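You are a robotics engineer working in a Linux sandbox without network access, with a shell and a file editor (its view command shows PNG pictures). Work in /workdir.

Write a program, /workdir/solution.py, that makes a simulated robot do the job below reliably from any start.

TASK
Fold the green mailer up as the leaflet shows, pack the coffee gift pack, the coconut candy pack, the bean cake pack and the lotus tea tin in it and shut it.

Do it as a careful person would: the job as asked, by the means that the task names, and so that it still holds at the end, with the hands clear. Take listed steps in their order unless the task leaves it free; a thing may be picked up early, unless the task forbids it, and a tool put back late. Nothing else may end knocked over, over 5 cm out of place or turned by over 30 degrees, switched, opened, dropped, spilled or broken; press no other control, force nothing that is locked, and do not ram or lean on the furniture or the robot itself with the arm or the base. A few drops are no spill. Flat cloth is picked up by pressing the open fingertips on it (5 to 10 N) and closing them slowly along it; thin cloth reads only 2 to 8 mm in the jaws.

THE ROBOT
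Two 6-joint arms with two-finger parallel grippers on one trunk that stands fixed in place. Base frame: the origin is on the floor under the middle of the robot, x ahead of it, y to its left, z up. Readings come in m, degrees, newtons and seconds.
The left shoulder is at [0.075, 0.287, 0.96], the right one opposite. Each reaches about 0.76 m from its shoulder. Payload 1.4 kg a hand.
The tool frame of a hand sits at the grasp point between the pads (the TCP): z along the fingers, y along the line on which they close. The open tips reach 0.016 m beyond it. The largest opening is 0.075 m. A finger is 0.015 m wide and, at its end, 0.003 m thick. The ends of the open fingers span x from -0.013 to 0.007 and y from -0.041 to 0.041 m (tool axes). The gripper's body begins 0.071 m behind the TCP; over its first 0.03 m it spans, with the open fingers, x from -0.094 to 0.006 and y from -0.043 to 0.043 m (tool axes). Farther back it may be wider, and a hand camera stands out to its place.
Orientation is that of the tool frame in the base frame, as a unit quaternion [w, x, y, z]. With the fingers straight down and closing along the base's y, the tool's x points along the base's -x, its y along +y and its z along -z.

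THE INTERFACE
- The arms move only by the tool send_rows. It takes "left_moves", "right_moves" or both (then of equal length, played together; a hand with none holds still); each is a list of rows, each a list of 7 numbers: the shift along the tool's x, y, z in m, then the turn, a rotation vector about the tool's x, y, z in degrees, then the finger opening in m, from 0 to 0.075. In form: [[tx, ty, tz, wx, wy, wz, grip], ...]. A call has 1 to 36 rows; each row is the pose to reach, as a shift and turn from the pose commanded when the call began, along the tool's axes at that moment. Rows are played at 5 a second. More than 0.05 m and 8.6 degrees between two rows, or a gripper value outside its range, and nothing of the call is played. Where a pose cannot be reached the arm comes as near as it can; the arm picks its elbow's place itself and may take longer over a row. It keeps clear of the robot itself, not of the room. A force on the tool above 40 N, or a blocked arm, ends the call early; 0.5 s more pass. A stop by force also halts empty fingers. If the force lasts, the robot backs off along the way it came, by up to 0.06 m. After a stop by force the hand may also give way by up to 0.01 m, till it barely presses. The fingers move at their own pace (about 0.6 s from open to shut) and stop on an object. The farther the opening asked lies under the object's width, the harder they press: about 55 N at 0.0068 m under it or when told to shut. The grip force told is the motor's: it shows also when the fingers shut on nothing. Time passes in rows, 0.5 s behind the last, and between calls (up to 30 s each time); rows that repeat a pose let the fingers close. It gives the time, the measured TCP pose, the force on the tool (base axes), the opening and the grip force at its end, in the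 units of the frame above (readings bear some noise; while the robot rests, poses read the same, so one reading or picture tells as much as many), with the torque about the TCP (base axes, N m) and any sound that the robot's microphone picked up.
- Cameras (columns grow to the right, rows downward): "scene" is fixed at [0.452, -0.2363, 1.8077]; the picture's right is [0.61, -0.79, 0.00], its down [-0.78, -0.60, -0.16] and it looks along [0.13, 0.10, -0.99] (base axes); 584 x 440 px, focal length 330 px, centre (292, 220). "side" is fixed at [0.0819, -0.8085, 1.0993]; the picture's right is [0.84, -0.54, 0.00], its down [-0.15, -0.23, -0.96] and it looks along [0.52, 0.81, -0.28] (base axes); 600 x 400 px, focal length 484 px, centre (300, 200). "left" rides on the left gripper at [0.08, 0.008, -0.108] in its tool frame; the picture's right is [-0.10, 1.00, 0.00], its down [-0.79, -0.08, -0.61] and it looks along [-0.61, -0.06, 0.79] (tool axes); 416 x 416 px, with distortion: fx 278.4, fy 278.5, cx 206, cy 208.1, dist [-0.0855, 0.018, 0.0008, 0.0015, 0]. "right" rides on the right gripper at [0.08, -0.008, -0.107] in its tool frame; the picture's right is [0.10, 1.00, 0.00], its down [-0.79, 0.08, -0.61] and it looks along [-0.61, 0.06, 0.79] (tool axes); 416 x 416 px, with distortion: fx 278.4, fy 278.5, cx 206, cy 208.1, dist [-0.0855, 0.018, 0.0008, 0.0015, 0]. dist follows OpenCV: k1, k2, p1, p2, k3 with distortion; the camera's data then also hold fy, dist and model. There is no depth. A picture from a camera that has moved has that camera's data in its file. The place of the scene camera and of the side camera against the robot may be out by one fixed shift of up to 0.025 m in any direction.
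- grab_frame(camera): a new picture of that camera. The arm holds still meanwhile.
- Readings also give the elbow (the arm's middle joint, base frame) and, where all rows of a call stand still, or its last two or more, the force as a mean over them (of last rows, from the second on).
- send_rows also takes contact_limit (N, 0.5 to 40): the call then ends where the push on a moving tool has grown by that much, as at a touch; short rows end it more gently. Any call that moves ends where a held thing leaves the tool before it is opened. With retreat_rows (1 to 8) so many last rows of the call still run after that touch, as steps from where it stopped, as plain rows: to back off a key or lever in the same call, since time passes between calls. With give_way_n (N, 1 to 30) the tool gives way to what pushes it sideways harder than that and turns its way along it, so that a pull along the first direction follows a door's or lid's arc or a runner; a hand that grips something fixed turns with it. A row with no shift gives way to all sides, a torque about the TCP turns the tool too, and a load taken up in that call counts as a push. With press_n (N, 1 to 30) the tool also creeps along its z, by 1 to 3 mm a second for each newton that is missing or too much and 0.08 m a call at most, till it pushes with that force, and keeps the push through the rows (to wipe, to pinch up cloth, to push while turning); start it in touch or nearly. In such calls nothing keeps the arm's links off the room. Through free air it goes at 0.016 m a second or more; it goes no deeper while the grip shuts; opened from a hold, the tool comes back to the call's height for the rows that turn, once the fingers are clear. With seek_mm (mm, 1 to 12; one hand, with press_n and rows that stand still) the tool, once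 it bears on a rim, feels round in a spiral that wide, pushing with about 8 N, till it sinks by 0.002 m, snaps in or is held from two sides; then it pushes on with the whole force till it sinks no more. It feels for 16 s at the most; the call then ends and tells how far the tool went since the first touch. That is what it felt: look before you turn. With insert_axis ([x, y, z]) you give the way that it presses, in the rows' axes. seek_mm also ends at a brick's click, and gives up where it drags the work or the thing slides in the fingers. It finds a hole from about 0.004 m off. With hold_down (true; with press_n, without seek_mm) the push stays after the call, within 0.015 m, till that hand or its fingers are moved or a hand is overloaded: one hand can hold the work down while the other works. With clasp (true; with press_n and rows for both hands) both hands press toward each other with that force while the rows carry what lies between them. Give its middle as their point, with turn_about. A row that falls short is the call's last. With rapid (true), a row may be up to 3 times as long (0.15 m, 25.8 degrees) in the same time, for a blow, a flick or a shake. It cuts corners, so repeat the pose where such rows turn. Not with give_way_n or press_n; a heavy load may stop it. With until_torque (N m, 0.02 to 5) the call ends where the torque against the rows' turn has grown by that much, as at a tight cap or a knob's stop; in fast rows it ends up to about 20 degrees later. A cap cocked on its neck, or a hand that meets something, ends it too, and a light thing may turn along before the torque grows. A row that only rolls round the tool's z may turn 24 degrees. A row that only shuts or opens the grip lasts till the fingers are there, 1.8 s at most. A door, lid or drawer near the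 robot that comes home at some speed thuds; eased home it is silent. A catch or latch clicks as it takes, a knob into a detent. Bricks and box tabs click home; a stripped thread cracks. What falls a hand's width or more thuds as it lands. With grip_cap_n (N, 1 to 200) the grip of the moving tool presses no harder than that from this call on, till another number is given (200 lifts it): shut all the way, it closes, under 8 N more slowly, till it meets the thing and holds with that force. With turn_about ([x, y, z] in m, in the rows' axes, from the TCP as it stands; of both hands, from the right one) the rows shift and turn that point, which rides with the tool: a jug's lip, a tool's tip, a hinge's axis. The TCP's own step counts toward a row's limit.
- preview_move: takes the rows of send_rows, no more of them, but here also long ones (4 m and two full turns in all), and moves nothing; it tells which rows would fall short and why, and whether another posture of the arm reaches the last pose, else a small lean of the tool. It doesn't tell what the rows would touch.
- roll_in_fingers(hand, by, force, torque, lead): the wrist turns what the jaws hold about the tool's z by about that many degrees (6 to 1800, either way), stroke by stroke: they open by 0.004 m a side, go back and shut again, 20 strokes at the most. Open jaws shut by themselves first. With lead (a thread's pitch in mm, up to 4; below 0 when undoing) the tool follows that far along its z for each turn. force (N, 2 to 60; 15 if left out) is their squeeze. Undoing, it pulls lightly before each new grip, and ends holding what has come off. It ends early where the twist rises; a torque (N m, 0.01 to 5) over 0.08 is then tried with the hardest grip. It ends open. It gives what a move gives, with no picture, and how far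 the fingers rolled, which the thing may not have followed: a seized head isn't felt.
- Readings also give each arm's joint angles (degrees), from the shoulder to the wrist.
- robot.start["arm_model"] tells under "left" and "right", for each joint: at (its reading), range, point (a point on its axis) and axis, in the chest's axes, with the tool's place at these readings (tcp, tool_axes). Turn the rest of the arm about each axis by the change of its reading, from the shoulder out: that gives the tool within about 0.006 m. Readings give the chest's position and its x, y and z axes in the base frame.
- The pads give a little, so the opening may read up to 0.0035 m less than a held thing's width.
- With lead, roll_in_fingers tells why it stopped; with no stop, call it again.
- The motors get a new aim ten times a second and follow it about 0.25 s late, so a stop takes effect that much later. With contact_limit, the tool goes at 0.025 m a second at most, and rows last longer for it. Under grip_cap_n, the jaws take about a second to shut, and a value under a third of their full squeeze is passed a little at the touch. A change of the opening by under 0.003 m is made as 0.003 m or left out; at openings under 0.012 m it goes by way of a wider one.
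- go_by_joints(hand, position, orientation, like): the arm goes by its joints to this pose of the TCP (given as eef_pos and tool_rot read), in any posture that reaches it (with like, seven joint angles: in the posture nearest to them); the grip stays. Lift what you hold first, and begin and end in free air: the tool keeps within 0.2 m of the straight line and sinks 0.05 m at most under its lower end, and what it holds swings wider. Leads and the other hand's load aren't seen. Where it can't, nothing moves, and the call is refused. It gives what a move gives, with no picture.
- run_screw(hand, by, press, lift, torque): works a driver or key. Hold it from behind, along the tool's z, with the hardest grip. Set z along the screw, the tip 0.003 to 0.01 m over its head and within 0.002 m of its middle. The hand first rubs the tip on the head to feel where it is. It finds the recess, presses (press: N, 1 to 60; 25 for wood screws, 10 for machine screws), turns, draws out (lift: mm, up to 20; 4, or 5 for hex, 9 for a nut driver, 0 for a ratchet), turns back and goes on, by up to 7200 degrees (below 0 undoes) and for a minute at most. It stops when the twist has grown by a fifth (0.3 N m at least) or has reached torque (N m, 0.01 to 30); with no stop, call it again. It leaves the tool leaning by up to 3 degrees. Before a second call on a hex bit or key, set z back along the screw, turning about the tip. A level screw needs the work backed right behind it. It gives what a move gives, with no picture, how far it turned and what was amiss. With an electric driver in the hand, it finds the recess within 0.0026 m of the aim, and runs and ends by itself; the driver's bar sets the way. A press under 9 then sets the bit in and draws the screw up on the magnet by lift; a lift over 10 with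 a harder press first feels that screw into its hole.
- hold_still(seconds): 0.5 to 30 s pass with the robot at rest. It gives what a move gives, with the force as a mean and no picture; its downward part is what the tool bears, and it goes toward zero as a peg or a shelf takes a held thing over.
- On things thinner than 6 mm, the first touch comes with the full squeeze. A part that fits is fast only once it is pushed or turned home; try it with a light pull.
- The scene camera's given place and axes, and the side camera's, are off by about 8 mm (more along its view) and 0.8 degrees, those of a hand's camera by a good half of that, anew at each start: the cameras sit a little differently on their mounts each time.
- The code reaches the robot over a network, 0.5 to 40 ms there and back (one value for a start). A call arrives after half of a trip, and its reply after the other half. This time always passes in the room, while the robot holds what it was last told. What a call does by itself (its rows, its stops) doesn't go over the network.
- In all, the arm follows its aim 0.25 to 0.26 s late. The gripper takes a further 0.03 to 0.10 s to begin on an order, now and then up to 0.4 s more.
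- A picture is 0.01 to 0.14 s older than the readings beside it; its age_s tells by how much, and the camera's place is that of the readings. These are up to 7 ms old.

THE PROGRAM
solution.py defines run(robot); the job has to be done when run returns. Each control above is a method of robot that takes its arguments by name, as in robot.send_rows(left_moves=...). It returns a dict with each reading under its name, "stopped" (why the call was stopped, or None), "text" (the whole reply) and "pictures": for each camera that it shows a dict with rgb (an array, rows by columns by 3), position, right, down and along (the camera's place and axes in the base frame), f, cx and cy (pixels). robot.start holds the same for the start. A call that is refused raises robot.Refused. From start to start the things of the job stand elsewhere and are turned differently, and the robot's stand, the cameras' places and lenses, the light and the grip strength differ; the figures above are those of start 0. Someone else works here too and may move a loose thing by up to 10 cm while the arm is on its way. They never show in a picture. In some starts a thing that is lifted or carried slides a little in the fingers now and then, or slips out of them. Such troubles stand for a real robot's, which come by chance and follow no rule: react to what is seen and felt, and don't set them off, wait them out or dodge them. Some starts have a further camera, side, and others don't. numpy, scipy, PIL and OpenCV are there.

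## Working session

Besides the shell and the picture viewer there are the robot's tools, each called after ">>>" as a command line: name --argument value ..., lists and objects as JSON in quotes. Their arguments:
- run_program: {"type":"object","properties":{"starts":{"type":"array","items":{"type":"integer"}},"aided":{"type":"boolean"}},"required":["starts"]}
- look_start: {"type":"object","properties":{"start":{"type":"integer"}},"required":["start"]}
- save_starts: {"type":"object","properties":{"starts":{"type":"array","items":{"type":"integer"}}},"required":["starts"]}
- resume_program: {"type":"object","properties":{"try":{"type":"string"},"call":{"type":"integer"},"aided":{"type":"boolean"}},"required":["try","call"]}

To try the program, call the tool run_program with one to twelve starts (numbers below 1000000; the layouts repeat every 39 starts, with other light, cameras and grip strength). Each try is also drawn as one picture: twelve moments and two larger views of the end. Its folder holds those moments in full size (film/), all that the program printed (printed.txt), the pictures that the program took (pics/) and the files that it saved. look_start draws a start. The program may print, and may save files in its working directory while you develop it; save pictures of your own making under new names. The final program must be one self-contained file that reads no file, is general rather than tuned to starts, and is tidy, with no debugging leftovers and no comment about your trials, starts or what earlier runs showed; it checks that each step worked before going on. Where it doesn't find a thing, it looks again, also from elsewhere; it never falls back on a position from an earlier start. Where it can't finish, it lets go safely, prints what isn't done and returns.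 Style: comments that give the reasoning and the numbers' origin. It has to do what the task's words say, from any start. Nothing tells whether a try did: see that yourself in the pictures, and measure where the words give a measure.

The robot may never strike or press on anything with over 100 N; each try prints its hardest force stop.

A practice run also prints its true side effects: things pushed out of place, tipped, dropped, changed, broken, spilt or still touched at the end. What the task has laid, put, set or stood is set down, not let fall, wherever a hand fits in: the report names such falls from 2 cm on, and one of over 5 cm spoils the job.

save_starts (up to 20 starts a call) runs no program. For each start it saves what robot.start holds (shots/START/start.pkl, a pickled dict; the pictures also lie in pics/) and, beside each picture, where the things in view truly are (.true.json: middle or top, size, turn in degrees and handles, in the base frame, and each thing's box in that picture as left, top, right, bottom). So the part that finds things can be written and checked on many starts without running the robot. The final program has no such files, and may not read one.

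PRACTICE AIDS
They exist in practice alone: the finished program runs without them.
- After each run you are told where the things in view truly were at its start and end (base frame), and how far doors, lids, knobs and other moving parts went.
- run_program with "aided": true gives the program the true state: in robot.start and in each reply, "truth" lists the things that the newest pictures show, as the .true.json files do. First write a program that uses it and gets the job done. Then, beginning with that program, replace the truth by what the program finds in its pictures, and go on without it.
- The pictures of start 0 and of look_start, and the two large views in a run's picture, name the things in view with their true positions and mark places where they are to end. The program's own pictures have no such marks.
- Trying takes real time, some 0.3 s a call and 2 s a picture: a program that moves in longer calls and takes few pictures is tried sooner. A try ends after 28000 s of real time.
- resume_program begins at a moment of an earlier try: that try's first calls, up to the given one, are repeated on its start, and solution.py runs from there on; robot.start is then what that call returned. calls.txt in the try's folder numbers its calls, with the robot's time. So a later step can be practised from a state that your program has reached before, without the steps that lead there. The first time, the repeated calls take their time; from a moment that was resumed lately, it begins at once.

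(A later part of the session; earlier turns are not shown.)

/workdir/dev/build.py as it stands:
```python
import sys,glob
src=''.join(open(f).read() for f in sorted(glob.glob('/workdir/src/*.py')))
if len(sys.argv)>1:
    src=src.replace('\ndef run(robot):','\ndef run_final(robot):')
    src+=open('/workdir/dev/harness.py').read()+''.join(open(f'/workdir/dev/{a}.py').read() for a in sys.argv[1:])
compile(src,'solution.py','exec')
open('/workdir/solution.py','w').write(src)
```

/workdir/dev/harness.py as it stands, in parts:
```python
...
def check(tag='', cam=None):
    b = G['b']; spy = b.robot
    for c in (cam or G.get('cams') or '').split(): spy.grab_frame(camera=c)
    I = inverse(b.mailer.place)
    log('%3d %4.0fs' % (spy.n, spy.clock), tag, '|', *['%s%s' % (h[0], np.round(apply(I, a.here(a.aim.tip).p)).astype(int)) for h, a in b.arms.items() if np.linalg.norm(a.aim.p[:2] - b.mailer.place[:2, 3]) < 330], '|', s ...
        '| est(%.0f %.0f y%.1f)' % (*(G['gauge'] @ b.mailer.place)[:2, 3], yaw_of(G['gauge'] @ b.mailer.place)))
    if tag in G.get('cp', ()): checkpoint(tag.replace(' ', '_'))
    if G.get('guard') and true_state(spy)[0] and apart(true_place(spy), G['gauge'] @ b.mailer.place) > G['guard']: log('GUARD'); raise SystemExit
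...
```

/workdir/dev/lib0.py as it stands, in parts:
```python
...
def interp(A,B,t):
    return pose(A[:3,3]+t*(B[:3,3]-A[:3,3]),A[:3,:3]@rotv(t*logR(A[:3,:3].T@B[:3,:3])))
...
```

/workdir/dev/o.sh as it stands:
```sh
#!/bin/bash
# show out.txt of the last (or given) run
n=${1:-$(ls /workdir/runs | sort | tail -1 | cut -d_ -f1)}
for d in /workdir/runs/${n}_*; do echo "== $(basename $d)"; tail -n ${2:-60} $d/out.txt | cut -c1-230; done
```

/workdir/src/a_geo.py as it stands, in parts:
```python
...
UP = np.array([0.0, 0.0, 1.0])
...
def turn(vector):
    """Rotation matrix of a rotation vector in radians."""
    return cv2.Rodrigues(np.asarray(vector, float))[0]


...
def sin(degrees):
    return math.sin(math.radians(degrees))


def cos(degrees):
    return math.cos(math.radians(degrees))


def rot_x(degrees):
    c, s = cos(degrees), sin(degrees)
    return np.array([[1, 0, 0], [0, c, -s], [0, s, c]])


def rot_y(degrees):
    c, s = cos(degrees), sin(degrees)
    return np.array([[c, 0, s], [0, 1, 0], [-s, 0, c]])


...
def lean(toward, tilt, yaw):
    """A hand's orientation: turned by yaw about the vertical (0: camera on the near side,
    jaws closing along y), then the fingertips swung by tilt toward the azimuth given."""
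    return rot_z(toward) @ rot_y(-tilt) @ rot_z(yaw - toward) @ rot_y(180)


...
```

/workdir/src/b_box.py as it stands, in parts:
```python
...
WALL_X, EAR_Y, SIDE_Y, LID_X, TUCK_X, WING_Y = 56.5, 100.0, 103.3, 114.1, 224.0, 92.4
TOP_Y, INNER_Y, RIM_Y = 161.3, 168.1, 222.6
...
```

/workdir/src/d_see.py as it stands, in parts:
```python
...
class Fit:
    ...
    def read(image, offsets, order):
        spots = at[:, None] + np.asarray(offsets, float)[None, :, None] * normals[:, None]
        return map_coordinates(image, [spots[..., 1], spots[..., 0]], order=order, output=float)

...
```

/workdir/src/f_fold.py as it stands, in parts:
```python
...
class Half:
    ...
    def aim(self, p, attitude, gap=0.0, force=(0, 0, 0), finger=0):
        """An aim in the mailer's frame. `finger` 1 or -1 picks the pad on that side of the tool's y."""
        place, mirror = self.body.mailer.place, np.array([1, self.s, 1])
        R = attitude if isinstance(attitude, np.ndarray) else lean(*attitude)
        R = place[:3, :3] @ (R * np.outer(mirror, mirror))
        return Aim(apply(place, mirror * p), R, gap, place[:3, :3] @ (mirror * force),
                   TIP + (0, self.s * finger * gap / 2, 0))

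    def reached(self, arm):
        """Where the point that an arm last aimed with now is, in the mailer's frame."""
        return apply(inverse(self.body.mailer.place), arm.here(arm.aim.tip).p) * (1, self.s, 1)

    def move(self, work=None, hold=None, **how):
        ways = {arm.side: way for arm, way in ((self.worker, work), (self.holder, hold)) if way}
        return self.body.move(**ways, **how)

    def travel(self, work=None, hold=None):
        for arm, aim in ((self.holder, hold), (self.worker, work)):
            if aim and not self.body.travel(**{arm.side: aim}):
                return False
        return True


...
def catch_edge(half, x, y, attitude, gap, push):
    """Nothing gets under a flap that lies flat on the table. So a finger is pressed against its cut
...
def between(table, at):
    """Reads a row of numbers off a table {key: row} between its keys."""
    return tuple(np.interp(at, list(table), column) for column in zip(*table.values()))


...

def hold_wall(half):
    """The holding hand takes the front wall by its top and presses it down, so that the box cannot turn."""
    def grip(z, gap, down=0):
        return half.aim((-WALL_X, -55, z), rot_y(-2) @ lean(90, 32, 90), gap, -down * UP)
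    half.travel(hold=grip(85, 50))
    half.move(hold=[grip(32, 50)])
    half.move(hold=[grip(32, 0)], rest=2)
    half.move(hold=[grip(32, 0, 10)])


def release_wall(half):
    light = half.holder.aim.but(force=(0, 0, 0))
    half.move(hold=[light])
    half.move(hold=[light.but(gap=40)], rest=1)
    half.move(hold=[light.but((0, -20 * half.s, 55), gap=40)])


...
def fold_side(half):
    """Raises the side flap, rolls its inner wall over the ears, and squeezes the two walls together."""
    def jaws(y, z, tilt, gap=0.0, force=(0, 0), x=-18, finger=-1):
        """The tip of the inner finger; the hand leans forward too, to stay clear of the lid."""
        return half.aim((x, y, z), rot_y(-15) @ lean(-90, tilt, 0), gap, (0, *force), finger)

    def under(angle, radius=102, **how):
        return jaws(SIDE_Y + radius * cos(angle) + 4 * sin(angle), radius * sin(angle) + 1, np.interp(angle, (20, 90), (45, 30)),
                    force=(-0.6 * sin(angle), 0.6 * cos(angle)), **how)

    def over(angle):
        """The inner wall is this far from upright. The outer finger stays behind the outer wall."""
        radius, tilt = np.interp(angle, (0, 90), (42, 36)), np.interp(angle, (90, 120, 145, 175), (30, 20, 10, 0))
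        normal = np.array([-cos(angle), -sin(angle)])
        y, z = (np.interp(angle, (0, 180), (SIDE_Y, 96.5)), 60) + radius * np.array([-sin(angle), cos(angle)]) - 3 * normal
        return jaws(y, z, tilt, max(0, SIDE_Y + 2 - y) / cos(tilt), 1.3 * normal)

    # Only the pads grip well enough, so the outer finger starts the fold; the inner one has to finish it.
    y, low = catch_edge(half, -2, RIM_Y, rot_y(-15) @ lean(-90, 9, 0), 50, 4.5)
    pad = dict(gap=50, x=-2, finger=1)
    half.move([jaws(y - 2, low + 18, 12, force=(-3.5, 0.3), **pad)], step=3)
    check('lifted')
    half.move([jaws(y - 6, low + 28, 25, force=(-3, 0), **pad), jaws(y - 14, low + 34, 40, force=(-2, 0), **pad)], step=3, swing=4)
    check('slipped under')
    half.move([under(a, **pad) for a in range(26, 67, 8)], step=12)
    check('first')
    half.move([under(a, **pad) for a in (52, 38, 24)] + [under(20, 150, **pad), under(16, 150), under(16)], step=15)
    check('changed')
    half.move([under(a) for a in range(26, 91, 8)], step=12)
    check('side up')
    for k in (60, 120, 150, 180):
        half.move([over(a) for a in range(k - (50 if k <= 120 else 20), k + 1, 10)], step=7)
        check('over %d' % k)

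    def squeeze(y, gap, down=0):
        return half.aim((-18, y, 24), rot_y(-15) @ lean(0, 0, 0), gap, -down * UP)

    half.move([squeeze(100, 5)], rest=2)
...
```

```bash
cd /workdir; dev/o.sh | sed 's/ [lr][fb]e=8[3-9]//g; s/| est.*//'
```

```text
== 055_start17
174  286s edge y 225.9 z 1.4 | l[-58  53  32] r[  -3 -225    6] | front=88 ro=2 box(397 -154 0 y-1 t0) 
176  287s lifted | l[-58  53  32] r[  -3 -223   20] | ri=3 rt=4 front=88 ro=5 box(397 -154 0 y-1 t0) 
178  289s slipped under | l[-58  53  32] r[  -6 -201   38] | front=88 box(397 -154 1 y-1 t0) 
180  292s first | l[-58  53  32] r[  -2 -145   96] | front=88 box(397 -154 0 y-1 t0) 
182  296s changed | l[-58  53  32] r[ -19 -200   31] | front=88 box(397 -154 0 y-1 t0) 
184  300s side up | l[-57  53  32] r[ -18 -105  104] | front=88 box(397 -154 0 y-1 t0) 
186  302s over 60 | l[-57  53  32] r[-20 -69  79] | front=88 box(397 -154 0 y-1 t0) 
188  304s over 120 | l[-57  53  32] r[-20 -72  40] | front=88 box(397 -154 0 y-1 t0) 
190  306s over 150 | l[-57  53  32] r[-19 -84  28] | front=88 box(397 -154 0 y-1 t0) 
192  307s over 180 | l[-57  53  32] r[ -19 -101   23] | front=88 box(397 -154 0 y-1 t0) 
194  308s squeezed gap 5.8 | l[-57  53  32] r[ -18 -101   23] | front=88 box(397 -154 0 y-1 t0) 
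196  311s rocked | l[-57  53  32] r[ -18 -100   24] | rfe=91 front=88 box(397 -154 1 y-1 t0) 
199  313s side | l[-57  53  32] r[ -17 -100   80] | front=88 box(397 -154 0 y-1 t0) 
end: calls 203 pics 14 clock 316.6 real 89
```

```bash
cd /workdir; python3 - <<'E'
p='src/f_fold.py';s=open(p).read()
a=s.index("    y, low = catch_edge(half, -2, RIM_Y, rot_y(-15)");b=s.index("    check('changed')")
s=s[:a]+'''    y, low = catch_edge(half, -2, RIM_Y, rot_y(-15) @ lean(-90, 15, 0), 50, 4.5)

    def pad(angle, out=0.0):
        radius, push = between({4: (0, 4), 20: (-3, 3.5), 35: (-7, 2.5), 60: (-14, 1)}, angle)
        radius += RIM_Y - SIDE_Y + out
        return jaws(y - RIM_Y + SIDE_Y + radius * cos(angle), low + radius * sin(angle), 15, 50,
                    (rot_x(0.6 * angle) @ (0, -push, 0.3))[1:] * (out == 0), -2, 1)

    for k in (20, 40, 60):
        half.move([pad(a) for a in range(k - 16, k + 1, 4)], step=3 if k < 50 else 6)
        check('lift %d' % k)
    half.move([pad(60, 0.1), pad(45, 25), pad(25, 40), under(16, 150), under(16)], step=15)
'''+s[b:]
s=s.replace("def under(angle, radius=102, **how):","def under(angle, radius=102):").replace("0.6 * cos(angle)), **how)","0.6 * cos(angle)))")
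open(p,'w').write(s)
E
python3 dev/build.py x9
```

```text
(no output)
```

>>> resume_program --try "051_start17" --call 164 --aided true

```text
start 17: the program ran to its end; ended at 319 s after 39 calls; force stops 0; side effects: none; picture: runs/056_start17/film.png
truly, at the start (base frame, m): green mailer middle [0.363, -0.196, 0.721], turned -57.0 degrees; coffee gift pack middle [0.345, 0.175, 0.731], turned -81.0 degrees; green mailer inside top [0.366, -0.194, 0.723], turned -57.0 degrees; coconut candy pack middle [0.327, -0.423, 0.729], turned -106.0 degrees; bean cake pack middle [0.475, 0.179, 0.729], turned -120.0 degrees; lotus tea tin middle [0.443, -0.467, 0.73], turned 9.0 degrees; green mailer left inner wall middle [0.255, -0.032, 0.721], turned to 0.0 degrees (shut 90.0, open 0.0); green mailer left wall top middle [0.272, -0.058, 0.721], turned to 0.0 degrees (shut 90.0, open 0.0); green mailer left outer wall middle [0.29, -0.086, 0.721], turned to -0.0 degrees (shut 90.0, open 0.0); green mailer left back ear middle [0.365, -0.046, 0.721], turned to 0.0 degrees (shut 90.0, open 0.0); green mailer right front ear middle [0.361, -0.347, 0.721], turned to -0.0 degrees (shut 90.0, open 0.0); green mailer front wall middle [0.292, -0.243, 0.721], turned to 0.0 degrees (shut 90.0, open 0.0); green mailer left front ear middle [0.224, -0.138, 0.721], turned to -0.0 degrees (shut 90.0, open 0.0); green mailer right outer wall middle [0.436, -0.307, 0.721], turned to -0.0 degrees (shut 90.0, open 0.0); green mailer left lid wing middle [0.443, -0.008, 0.721], turned to 0.0 degrees (shut 90.0, open 0.0); green mailer right wall top middle [0.453, -0.334, 0.721], turned to 0.0 degrees (shut 90.0, open 0.0)
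truly, at the end (base frame, m): green mailer middle [0.397, -0.154, 0.721], turned -90.0 degrees; coffee gift pack middle [0.345, 0.175, 0.731], turned -81.0 degrees; green mailer inside top [0.401, -0.154, 0.723], turned -90.0 degrees; coconut candy pack middle [0.327, -0.423, 0.729], turned -106.0 degrees; bean cake pack middle [0.475, 0.179, 0.729], turned -120.0 degrees; lotus tea tin middle [0.443, -0.467, 0.73], turned 9.0 degrees; green mailer right front ear middle [0.362, -0.254, 0.751], turned to 87.9 degrees (shut 90.0, open 0.0); green mailer left front ear middle [0.363, -0.052, 0.751], turned to 87.2 degrees (shut 90.0, open 0.0); green mailer right back ear middle [0.435, -0.255, 0.755], turned to 86.6 degrees (shut 90.0, open 0.0); green mailer right outer wall middle [0.396, -0.286, 0.722], turned to 0.1 degrees (shut 90.0, open 0.0); green mailer right lid wing middle [0.482, -0.268, 0.832], turned to 0.1 degrees (shut 90.0, open 0.0); green mailer front wall middle [0.338, -0.153, 0.75], turned to 85.0 degrees (shut 90.0, open 0.0); green mailer right wall top middle [0.395, -0.319, 0.722], turned to -0.1 degrees (shut 90.0, open 0.0); green mailer left back ear middle [0.437, -0.051, 0.755], turned to 83.6 degrees (shut 90.0, open 0.0); green mailer left outer wall middle [0.398, -0.021, 0.722], turned to 0.2 degrees (shut 90.0, open 0.0); green mailer left wall top middle [0.398, 0.011, 0.722], turned to -0.0 degrees (shut 90.0, open 0.0)
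truly, parts that move: green mailer left inner wall turns from 90 (shut) to 0 (open) degrees: 0 at the start, 0 to 0 on the way, -0 at the end; green mailer left wall top turns from 90 (shut) to 0 (open) degrees: 0 at the start, 0 to 0 on the way, -0 at the end; green mailer left outer wall turns from 90 (shut) to 0 (open) degrees: -0 at the start, -0 to 0.2 on the way, 0.2 at the end; green mailer left back ear turns from 90 (shut) to 0 (open) degrees: 0 at the start, 0 to 83.7 on the way, 83.6 at the end; green mailer right front ear turns from 90 (shut) to 0 (open) degrees: -0 at the start, -0 to 90 on the way, 87.9 at the end; green mailer front wall turns from 90 (shut) to 0 (open) degrees: 0 at the start, 0 to 88.4 on the way, 85 at the end; green mailer left front ear turns from 90 (shut) to 0 (open) degrees: -0 at the start, -0 to 87.3 on the way, 87.2 at the end; green mailer right outer wall turns from 90 (shut) to 0 (open) degrees: -0 at the start, -0 to 1.6 on the way, 0.1 at the end
```

```bash
cd /workdir; dev/o.sh | sed 's/ [lr][fb]e=8[3-9]//g; s/| est.*//'
```

```text
== 056_start17
174  286s edge y 225.2 z 2.0 | l[-57  54  31] r[  -2 -224    6] | front=88 ro=2 box(396 -154 1 y0 t0) 
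176  289s lift 20 | l[-57  54  31] r[  -6 -200   42] | front=88 box(396 -154 1 y0 t0) 
178  292s lift 40 | l[-57  54  31] r[  -5 -178   73] | front=88 box(396 -153 1 y0 t0) 
180  295s lift 60 | l[-57  54  31] r[  -4 -154   93] | front=88 box(396 -153 1 y0 t0) 
182  299s changed | l[-57  54  31] r[ -19 -200   31] | front=88 box(396 -153 0 y0 t0) 
184  303s side up | l[-57  54  31] r[ -18 -105  104] | front=88 box(396 -153 0 y0 t0) 
186  305s over 60 | l[-57  54  31] r[-20 -68  79] | front=88 box(396 -153 0 y0 t0) 
188  307s over 120 | l[-57  54  31] r[-19 -71  42] | front=88 box(396 -153 0 y0 t0) 
190  308s over 150 | l[-57  54  31] r[-20 -83  28] | front=88 box(396 -153 0 y0 t0) 
192  309s over 180 | l[-57  54  31] r[ -18 -101   24] | front=88 box(396 -153 0 y0 t0) 
194  310s squeezed gap 5.2 | l[-57  54  31] r[ -17 -100   24] | rfe=90 front=88 box(396 -153 0 y0 t0) 
196  313s rocked | l[-57  54  31] r[ -19 -100   23] | front=88 box(396 -153 0 y0 t0) 
199  315s side | l[-57  54  31] r[ -18 -100   80] | front=88 box(396 -153 0 y0 t0) 
end: calls 203 pics 14 clock 318.6 real 79
```

```bash
cd /workdir
python3 - <<'E'
p='src/f_fold.py';s=open(p).read()
a=s.index("    y, low = catch_edge(half, -2, RIM_Y, rot_y(-15)");b=s.index("    half.move([pad(60, 0.1)")
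s=s[:a]+'''    def pad(angle, out=0.0):
        radius, push = RIM_Y - SIDE_Y + out, np.interp(angle, (30, 45, 60), (6, 3, 1))
        return jaws(y - RIM_Y + SIDE_Y + radius * cos(angle), low + radius * sin(angle), 10, 50,
                    (rot_x(0.5 * angle) @ (0, -push, 0.4))[1:] * (out == 0), -2, 1)

    for _ in range(5):
        y, low = catch_edge(half, -2, RIM_Y, rot_y(-15) @ lean(-90, 10, 0), 50, 6)
        half.move([pad(a) for a in (4, 8, 12)], step=3, rest=1)
        check('lift 12')
        if half.reached(half.worker)[1] > y - 13:
            break
        half.move([pad(12, 15)], step=10)
    for k in (28, 44, 60):
        half.move([pad(a) for a in range(k - 12, k + 1, 4)], step=3 if k < 50 else 6)
        check('lift %d' % k)
'''+s[b:]
open(p,'w').write(s)
E
python3 dev/build.py x9
```

```text
(no output)
```

>>> resume_program --try "051_start17" --call 164 --aided true

```text
start 17: the program ran to its end; ended at 321 s after 41 calls; force stops 0; side effects: none; picture: runs/057_start17/film.png
truly, at the start (base frame, m): green mailer middle [0.363, -0.196, 0.721], turned -57.0 degrees; coffee gift pack middle [0.345, 0.175, 0.731], turned -81.0 degrees; green mailer inside top [0.366, -0.194, 0.723], turned -57.0 degrees; coconut candy pack middle [0.327, -0.423, 0.729], turned -106.0 degrees; bean cake pack middle [0.475, 0.179, 0.729], turned -120.0 degrees; lotus tea tin middle [0.443, -0.467, 0.73], turned 9.0 degrees; green mailer left inner wall middle [0.255, -0.032, 0.721], turned to 0.0 degrees (shut 90.0, open 0.0); green mailer left wall top middle [0.272, -0.058, 0.721], turned to 0.0 degrees (shut 90.0, open 0.0); green mailer left outer wall middle [0.29, -0.086, 0.721], turned to -0.0 degrees (shut 90.0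, open 0.0); green mailer left back ear middle [0.365, -0.046, 0.721], turned to 0.0 degrees (shut 90.0, open 0.0); green mailer right front ear middle [0.361, -0.347, 0.721], turned to -0.0 degrees (shut 90.0, open 0.0); green mailer front wall middle [0.292, -0.243, 0.721], turned to 0.0 degrees (shut 90.0, open 0.0); green mailer left front ear middle [0.224, -0.138, 0.721], turned to -0.0 degrees (shut 90.0, open 0.0); green mailer right outer wall middle [0.436, -0.307, 0.721], turned to -0.0 degrees (shut 90.0, open 0.0); green mailer left lid wing middle [0.443, -0.008, 0.721], turned to 0.0 degrees (shut 90.0, open 0.0); green mailer right wall top middle [0.453, -0.334, 0.721], turned to 0.0 degrees (shut 90.0, open 0.0)
truly, at the end (base frame, m): green mailer middle [0.397, -0.154, 0.721], turned -91.0 degrees; coffee gift pack middle [0.345, 0.175, 0.731], turned -81.0 degrees; green mailer inside top [0.401, -0.154, 0.723], turned -91.0 degrees; coconut candy pack middle [0.327, -0.423, 0.729], turned -106.0 degrees; bean cake pack middle [0.475, 0.179, 0.729], turned -120.0 degrees; lotus tea tin middle [0.443, -0.467, 0.73], turned 9.0 degrees; green mailer right front ear middle [0.362, -0.255, 0.751], turned to 87.9 degrees (shut 90.0, open 0.0); green mailer left front ear middle [0.364, -0.053, 0.751], turned to 87.2 degrees (shut 90.0, open 0.0); green mailer right back ear middle [0.435, -0.256, 0.755], turned to 86.7 degrees (shut 90.0, open 0.0); green mailer right outer wall middle [0.396, -0.287, 0.722], turned to 0.0 degrees (shut 90.0, open 0.0); green mailer front wall middle [0.338, -0.154, 0.75], turned to 85.0 degrees (shut 90.0, open 0.0); green mailer right lid wing middle [0.481, -0.268, 0.832], turned to 0.1 degrees (shut 90.0, open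 0.0); green mailer left back ear middle [0.437, -0.052, 0.755], turned to 83.7 degrees (shut 90.0, open 0.0); green mailer right wall top middle [0.395, -0.319, 0.722], turned to 4.4 degrees (shut 90.0, open 0.0); green mailer left outer wall middle [0.398, -0.022, 0.722], turned to 0.2 degrees (shut 90.0, open 0.0); green mailer right inner wall middle [0.395, -0.351, 0.723], turned to -1.6 degrees (shut 90.0, open 0.0)
truly, parts that move: green mailer left inner wall turns from 90 (shut) to 0 (open) degrees: 0 at the start, 0 to 0 on the way, -0 at the end; green mailer left wall top turns from 90 (shut) to 0 (open) degrees: 0 at the start, 0 to 0 on the way, -0 at the end; green mailer left outer wall turns from 90 (shut) to 0 (open) degrees: -0 at the start, -0 to 0.2 on the way, 0.2 at the end; green mailer left back ear turns from 90 (shut) to 0 (open) degrees: 0 at the start, 0 to 83.7 on the way, 83.7 at the end; green mailer right front ear turns from 90 (shut) to 0 (open) degrees: -0 at the start, -0 to 91.3 on the way, 87.9 at the end; green mailer front wall turns from 90 (shut) to 0 (open) degrees: 0 at the start, 0 to 88.1 on the way, 85 at the end; green mailer left front ear turns from 90 (shut) to 0 (open) degrees: -0 at the start, -0 to 87.3 on the way, 87.2 at the end; green mailer right outer wall turns from 90 (shut) to 0 (open) degrees: -0 at the start, -0 to 10.5 on the way, 0 at the end
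```

```bash
cd /workdir; dev/o.sh | sed 's/ [lr][fb]e=8[3-9]//g; s/| est.*//'
```

```text
== 057_start17
174  286s edge y 226.1 z 1.6 | l[-58  53  32] r[  -2 -225    6] | front=88 ro=2 box(397 -154 0 y-1 t0) 
176  288s lift 12 | l[-58  53  32] r[  -2 -223   26] | ri=6 rt=7 front=88 ro=5 box(397 -154 0 y-1 t0) 
178  291s lift 28 | l[-58  53  32] r[  -2 -205   58] | ri=14 front=88 rt=22 ro=10 box(397 -154 0 y-1 t0) 
180  294s lift 44 | l[-58  53  32] r[  -7 -175   83] | front=88 rt=4 ri=-2 box(397 -154 0 y-1 t0) 
182  296s lift 60 | l[-58  53  32] r[  -3 -160  104] | front=88 rt=4 box(397 -154 0 y-1 t0) 
184  301s changed | l[-58  53  32] r[ -18 -201   31] | ri=-2 rt=4 front=88 box(397 -154 0 y-1 t0) 
186  305s side up | l[-58  53  32] r[ -18 -105  104] | front=88 rt=4 box(397 -154 0 y-1 t0) 
188  307s over 60 | l[-57  53  32] r[-21 -70  79] | front=88 rt=4 box(397 -154 0 y-1 t0) 
190  309s over 120 | l[-57  53  32] r[-19 -71  41] | front=88 rt=4 ri=-2 box(397 -154 0 y-1 t0) 
192  310s over 150 | l[-57  53  32] r[-19 -84  28] | front=88 rt=4 ri=-2 box(397 -154 0 y-1 t0) 
194  311s over 180 | l[-57  53  32] r[ -19 -100   22] | front=88 rt=4 ri=-2 box(397 -154 0 y-1 t0) 
196  313s squeezed gap 5.2 | l[-57  53  32] r[ -17 -100   23] | front=88 rt=4 ri=-2 box(397 -154 0 y-1 t0) 
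198  315s rocked | l[-57  53  32] r[-18 -99  24] | rfe=91 front=88 rt=4 ri=-2 box(397 -154 0 y-1 t0) 
201  317s side | l[-57  53  32] r[-19 -99  79] | front=88 rt=4 box(397 -154 0 y-1 t0) 
end: calls 205 pics 15 clock 320.6 real 82
```

```bash
cd /workdir
python3 - <<'E'
p='src/f_fold.py';s=open(p).read()
a=s.index("    # Only the pads grip well enough");b=s.index("    check('side up')")
s=s[:a]+'''    # Tipping the box by its front wall takes the flap off the table, so the fingers can get under it.
    half.travel(jaws(243, 30, 45))
    half.move(hold=[wall_grip(half)])
    half.move([jaws(238, 8, 47)], [wall_grip(half, tilt=t) for t in (5, 10, 15)], step=10, rest=1)
    check('tipped')
    half.move([jaws(216, 7, 47), under(9), under(14)], step=6)
    check('under')
    half.move([under(18), under(22), under(26)], [wall_grip(half, tilt=t) for t in (10, 5, 0)], step=10)
    half.move(hold=[wall_grip(half, down=10)])
    half.move([under(a) for a in range(34, 91, 8)], step=12)
'''+s[b:]
s=s.replace('''def jaws(y, z, tilt, gap=0.0, force=(0, 0), x=-18, finger=-1):''','''def jaws(y, z, tilt, gap=0.0, force=(0, 0)):''').replace("half.aim((x, y, z), rot_y(-15) @ lean(-90, tilt, 0), gap, (0, *force), finger)","half.aim((-20, y, z), rot_y(-15) @ lean(-90, tilt, 0), gap, (0, *force), -1)")
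a=s.index("def hold_wall(half):");b=s.index("def release_wall")
s=s[:a]+'''def wall_grip(half, gap=0, down=0, z=32, tilt=0):
    """The holding hand on the top of the front wall; `tilt` tips the box about its back edge."""
    p = (WALL_X, -55, 0) + rot_y(tilt) @ (-2 * WALL_X, 0, z)
    return half.aim(p, rot_y(tilt - 2) @ lean(90, 32, 90), gap, -down * UP)


def hold_wall(half):
    """Pinched and pressed down, the box can neither slide nor turn."""
    half.travel(hold=wall_grip(half, 50, z=85))
    half.move(hold=[wall_grip(half, 50)])
    half.move(hold=[wall_grip(half)], rest=2)
    half.move(hold=[wall_grip(half, down=10)])


'''+s[b:]
open(p,'w').write(s)
E
python3 dev/build.py x9
```

```text
(no output)
```

>>> resume_program --try "051_start17" --call 164 --aided true

```text
start 17: the program ran to its end; ended at 307 s after 33 calls; force stops 0; side effects: none; picture: runs/058_start17/film.png
truly, at the start (base frame, m): green mailer middle [0.363, -0.196, 0.721], turned -57.0 degrees; coffee gift pack middle [0.345, 0.175, 0.731], turned -81.0 degrees; green mailer inside top [0.366, -0.194, 0.723], turned -57.0 degrees; coconut candy pack middle [0.327, -0.423, 0.729], turned -106.0 degrees; bean cake pack middle [0.475, 0.179, 0.729], turned -120.0 degrees; lotus tea tin middle [0.443, -0.467, 0.73], turned 9.0 degrees; green mailer left inner wall middle [0.255, -0.032, 0.721], turned to 0.0 degrees (shut 90.0, open 0.0); green mailer left wall top middle [0.272, -0.058, 0.721], turned to 0.0 degrees (shut 90.0, open 0.0); green mailer left outer wall middle [0.29, -0.086, 0.721], turned to -0.0 degrees (shut 90.0, open 0.0); green mailer left back ear middle [0.365, -0.046, 0.721], turned to 0.0 degrees (shut 90.0, open 0.0);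 green mailer right front ear middle [0.361, -0.347, 0.721], turned to -0.0 degrees (shut 90.0, open 0.0); green mailer front wall middle [0.292, -0.243, 0.721], turned to 0.0 degrees (shut 90.0, open 0.0); green mailer left front ear middle [0.224, -0.138, 0.721], turned to -0.0 degrees (shut 90.0, open 0.0); green mailer right outer wall middle [0.436, -0.307, 0.721], turned to -0.0 degrees (shut 90.0, open 0.0); green mailer left lid wing middle [0.443, -0.008, 0.721], turned to 0.0 degrees (shut 90.0, open 0.0); green mailer right wall top middle [0.453, -0.334, 0.721], turned to 0.0 degrees (shut 90.0, open 0.0)
truly, at the end (base frame, m): green mailer middle [0.398, -0.151, 0.721], turned -90.0 degrees; coffee gift pack middle [0.345, 0.175, 0.731], turned -81.0 degrees; green mailer inside top [0.402, -0.151, 0.723], turned -90.0 degrees; coconut candy pack middle [0.327, -0.423, 0.729], turned -106.0 degrees; bean cake pack middle [0.475, 0.179, 0.729], turned -120.0 degrees; lotus tea tin middle [0.443, -0.467, 0.73], turned 9.0 degrees; green mailer right inner wall middle [0.398, -0.266, 0.787], turned to 69.9 degrees (shut 90.0, open 0.0); green mailer right front ear middle [0.364, -0.252, 0.751], turned to 87.9 degrees (shut 90.0, open 0.0); green mailer right wall top middle [0.398, -0.291, 0.77], turned to 30.8 degrees (shut 90.0, open 0.0); green mailer left front ear middle [0.364, -0.05, 0.751], turned to 87.3 degrees (shut 90.0, open 0.0); green mailer right outer wall middle [0.398, -0.273, 0.744], turned to 51.3 degrees (shut 90.0, open 0.0); green mailer right back ear middle [0.435, -0.253, 0.753], turned to 86.8 degrees (shut 90.0, open 0.0); green mailer right lid wing middle [0.476, -0.265, 0.833], turned to 0.1 degrees (shut 90.0, open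 0.0); green mailer front wall middle [0.339, -0.151, 0.75], turned to 85.0 degrees (shut 90.0, open 0.0); green mailer left back ear middle [0.436, -0.049, 0.753], turned to 83.6 degrees (shut 90.0, open 0.0); green mailer left outer wall middle [0.398, -0.019, 0.722], turned to 0.2 degrees (shut 90.0, open 0.0)
truly, parts that move: green mailer left inner wall turns from 90 (shut) to 0 (open) degrees: 0 at the start, 0 to 0 on the way, -0 at the end; green mailer left wall top turns from 90 (shut) to 0 (open) degrees: 0 at the start, 0 to 0 on the way, -0 at the end; green mailer left outer wall turns from 90 (shut) to 0 (open) degrees: -0 at the start, -0 to 0.2 on the way, 0.2 at the end; green mailer left back ear turns from 90 (shut) to 0 (open) degrees: 0 at the start, 0 to 83.7 on the way, 83.6 at the end; green mailer right front ear turns from 90 (shut) to 0 (open) degrees: -0 at the start, -0 to 90.1 on the way, 87.9 at the end; green mailer front wall turns from 90 (shut) to 0 (open) degrees: 0 at the start, 0 to 90.2 on the way, 85 at the end; green mailer left front ear turns from 90 (shut) to 0 (open) degrees: -0 at the start, -0 to 87.3 on the way, 87.3 at the end; green mailer right outer wall turns from 90 (shut) to 0 (open) degrees: -0 at the start, -0 to 90.5 on the way, 51.3 at the end
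```

```bash
cd /workdir; dev/o.sh | sed 's/ [lr][fb]e=8[3-9]//g; s/| est.*//'
```

```text
== 058_start17
172  282s tipped | l[-44  54  61] r[ -19 -239    7] | front=87 back=75 box(400 -155 16 y-1 t16) 
174  284s under | l[-47  59  60] r[ -16 -212   23] | ri=4 front=90 rt=4 ro=7 back=75 box(398 -147 16 y0 t14) 
178  291s side up | l[-57  56  32] r[ -19 -108  103] | ri=6 rt=7 front=88 ro=82 box(399 -149 0 y0 t0) 
180  293s over 60 | l[-57  56  32] r[-20 -69  84] | ri=13 rt=44 rfe=90 ro=90 front=88 rbe=94 box(399 -149 0 y0 t0) 
182  295s over 120 | l[-57  56  32] r[-19 -63  52] | rt=56 rfe=90 ri=58 ro=90 front=88 rbe=97 box(399 -149 0 y0 t0) 
184  296s over 150 | l[-57  56  32] r[-17 -73  39] | rfe=90 rt=46 ri=97 ro=90 rbe=91 front=88 box(399 -149 0 y0 t0) 
186  297s over 180 | l[-57  56  32] r[-16 -86  35] | rfe=90 rt=46 ri=115 ro=90 front=88 box(399 -149 0 y0 t0) 
188  298s squeezed gap 11.9 | l[-57  56  32] r[-16 -95  35] | rfe=90 rt=50 ri=121 ro=90 rbe=90 front=88 box(399 -149 0 y0 t0) 
190  301s rocked | l[-57  56  32] r[-15 -97  34] | rfe=90 rt=53 ri=124 ro=90 rbe=90 front=88 box(399 -149 1 y0 t0) 
193  304s side | l[-57  56  32] r[-19 -97  80] | ri=70 rt=31 front=88 ro=52 box(399 -149 0 y0 t0) 
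end: calls 197 pics 11 clock 307.0 real 74
```

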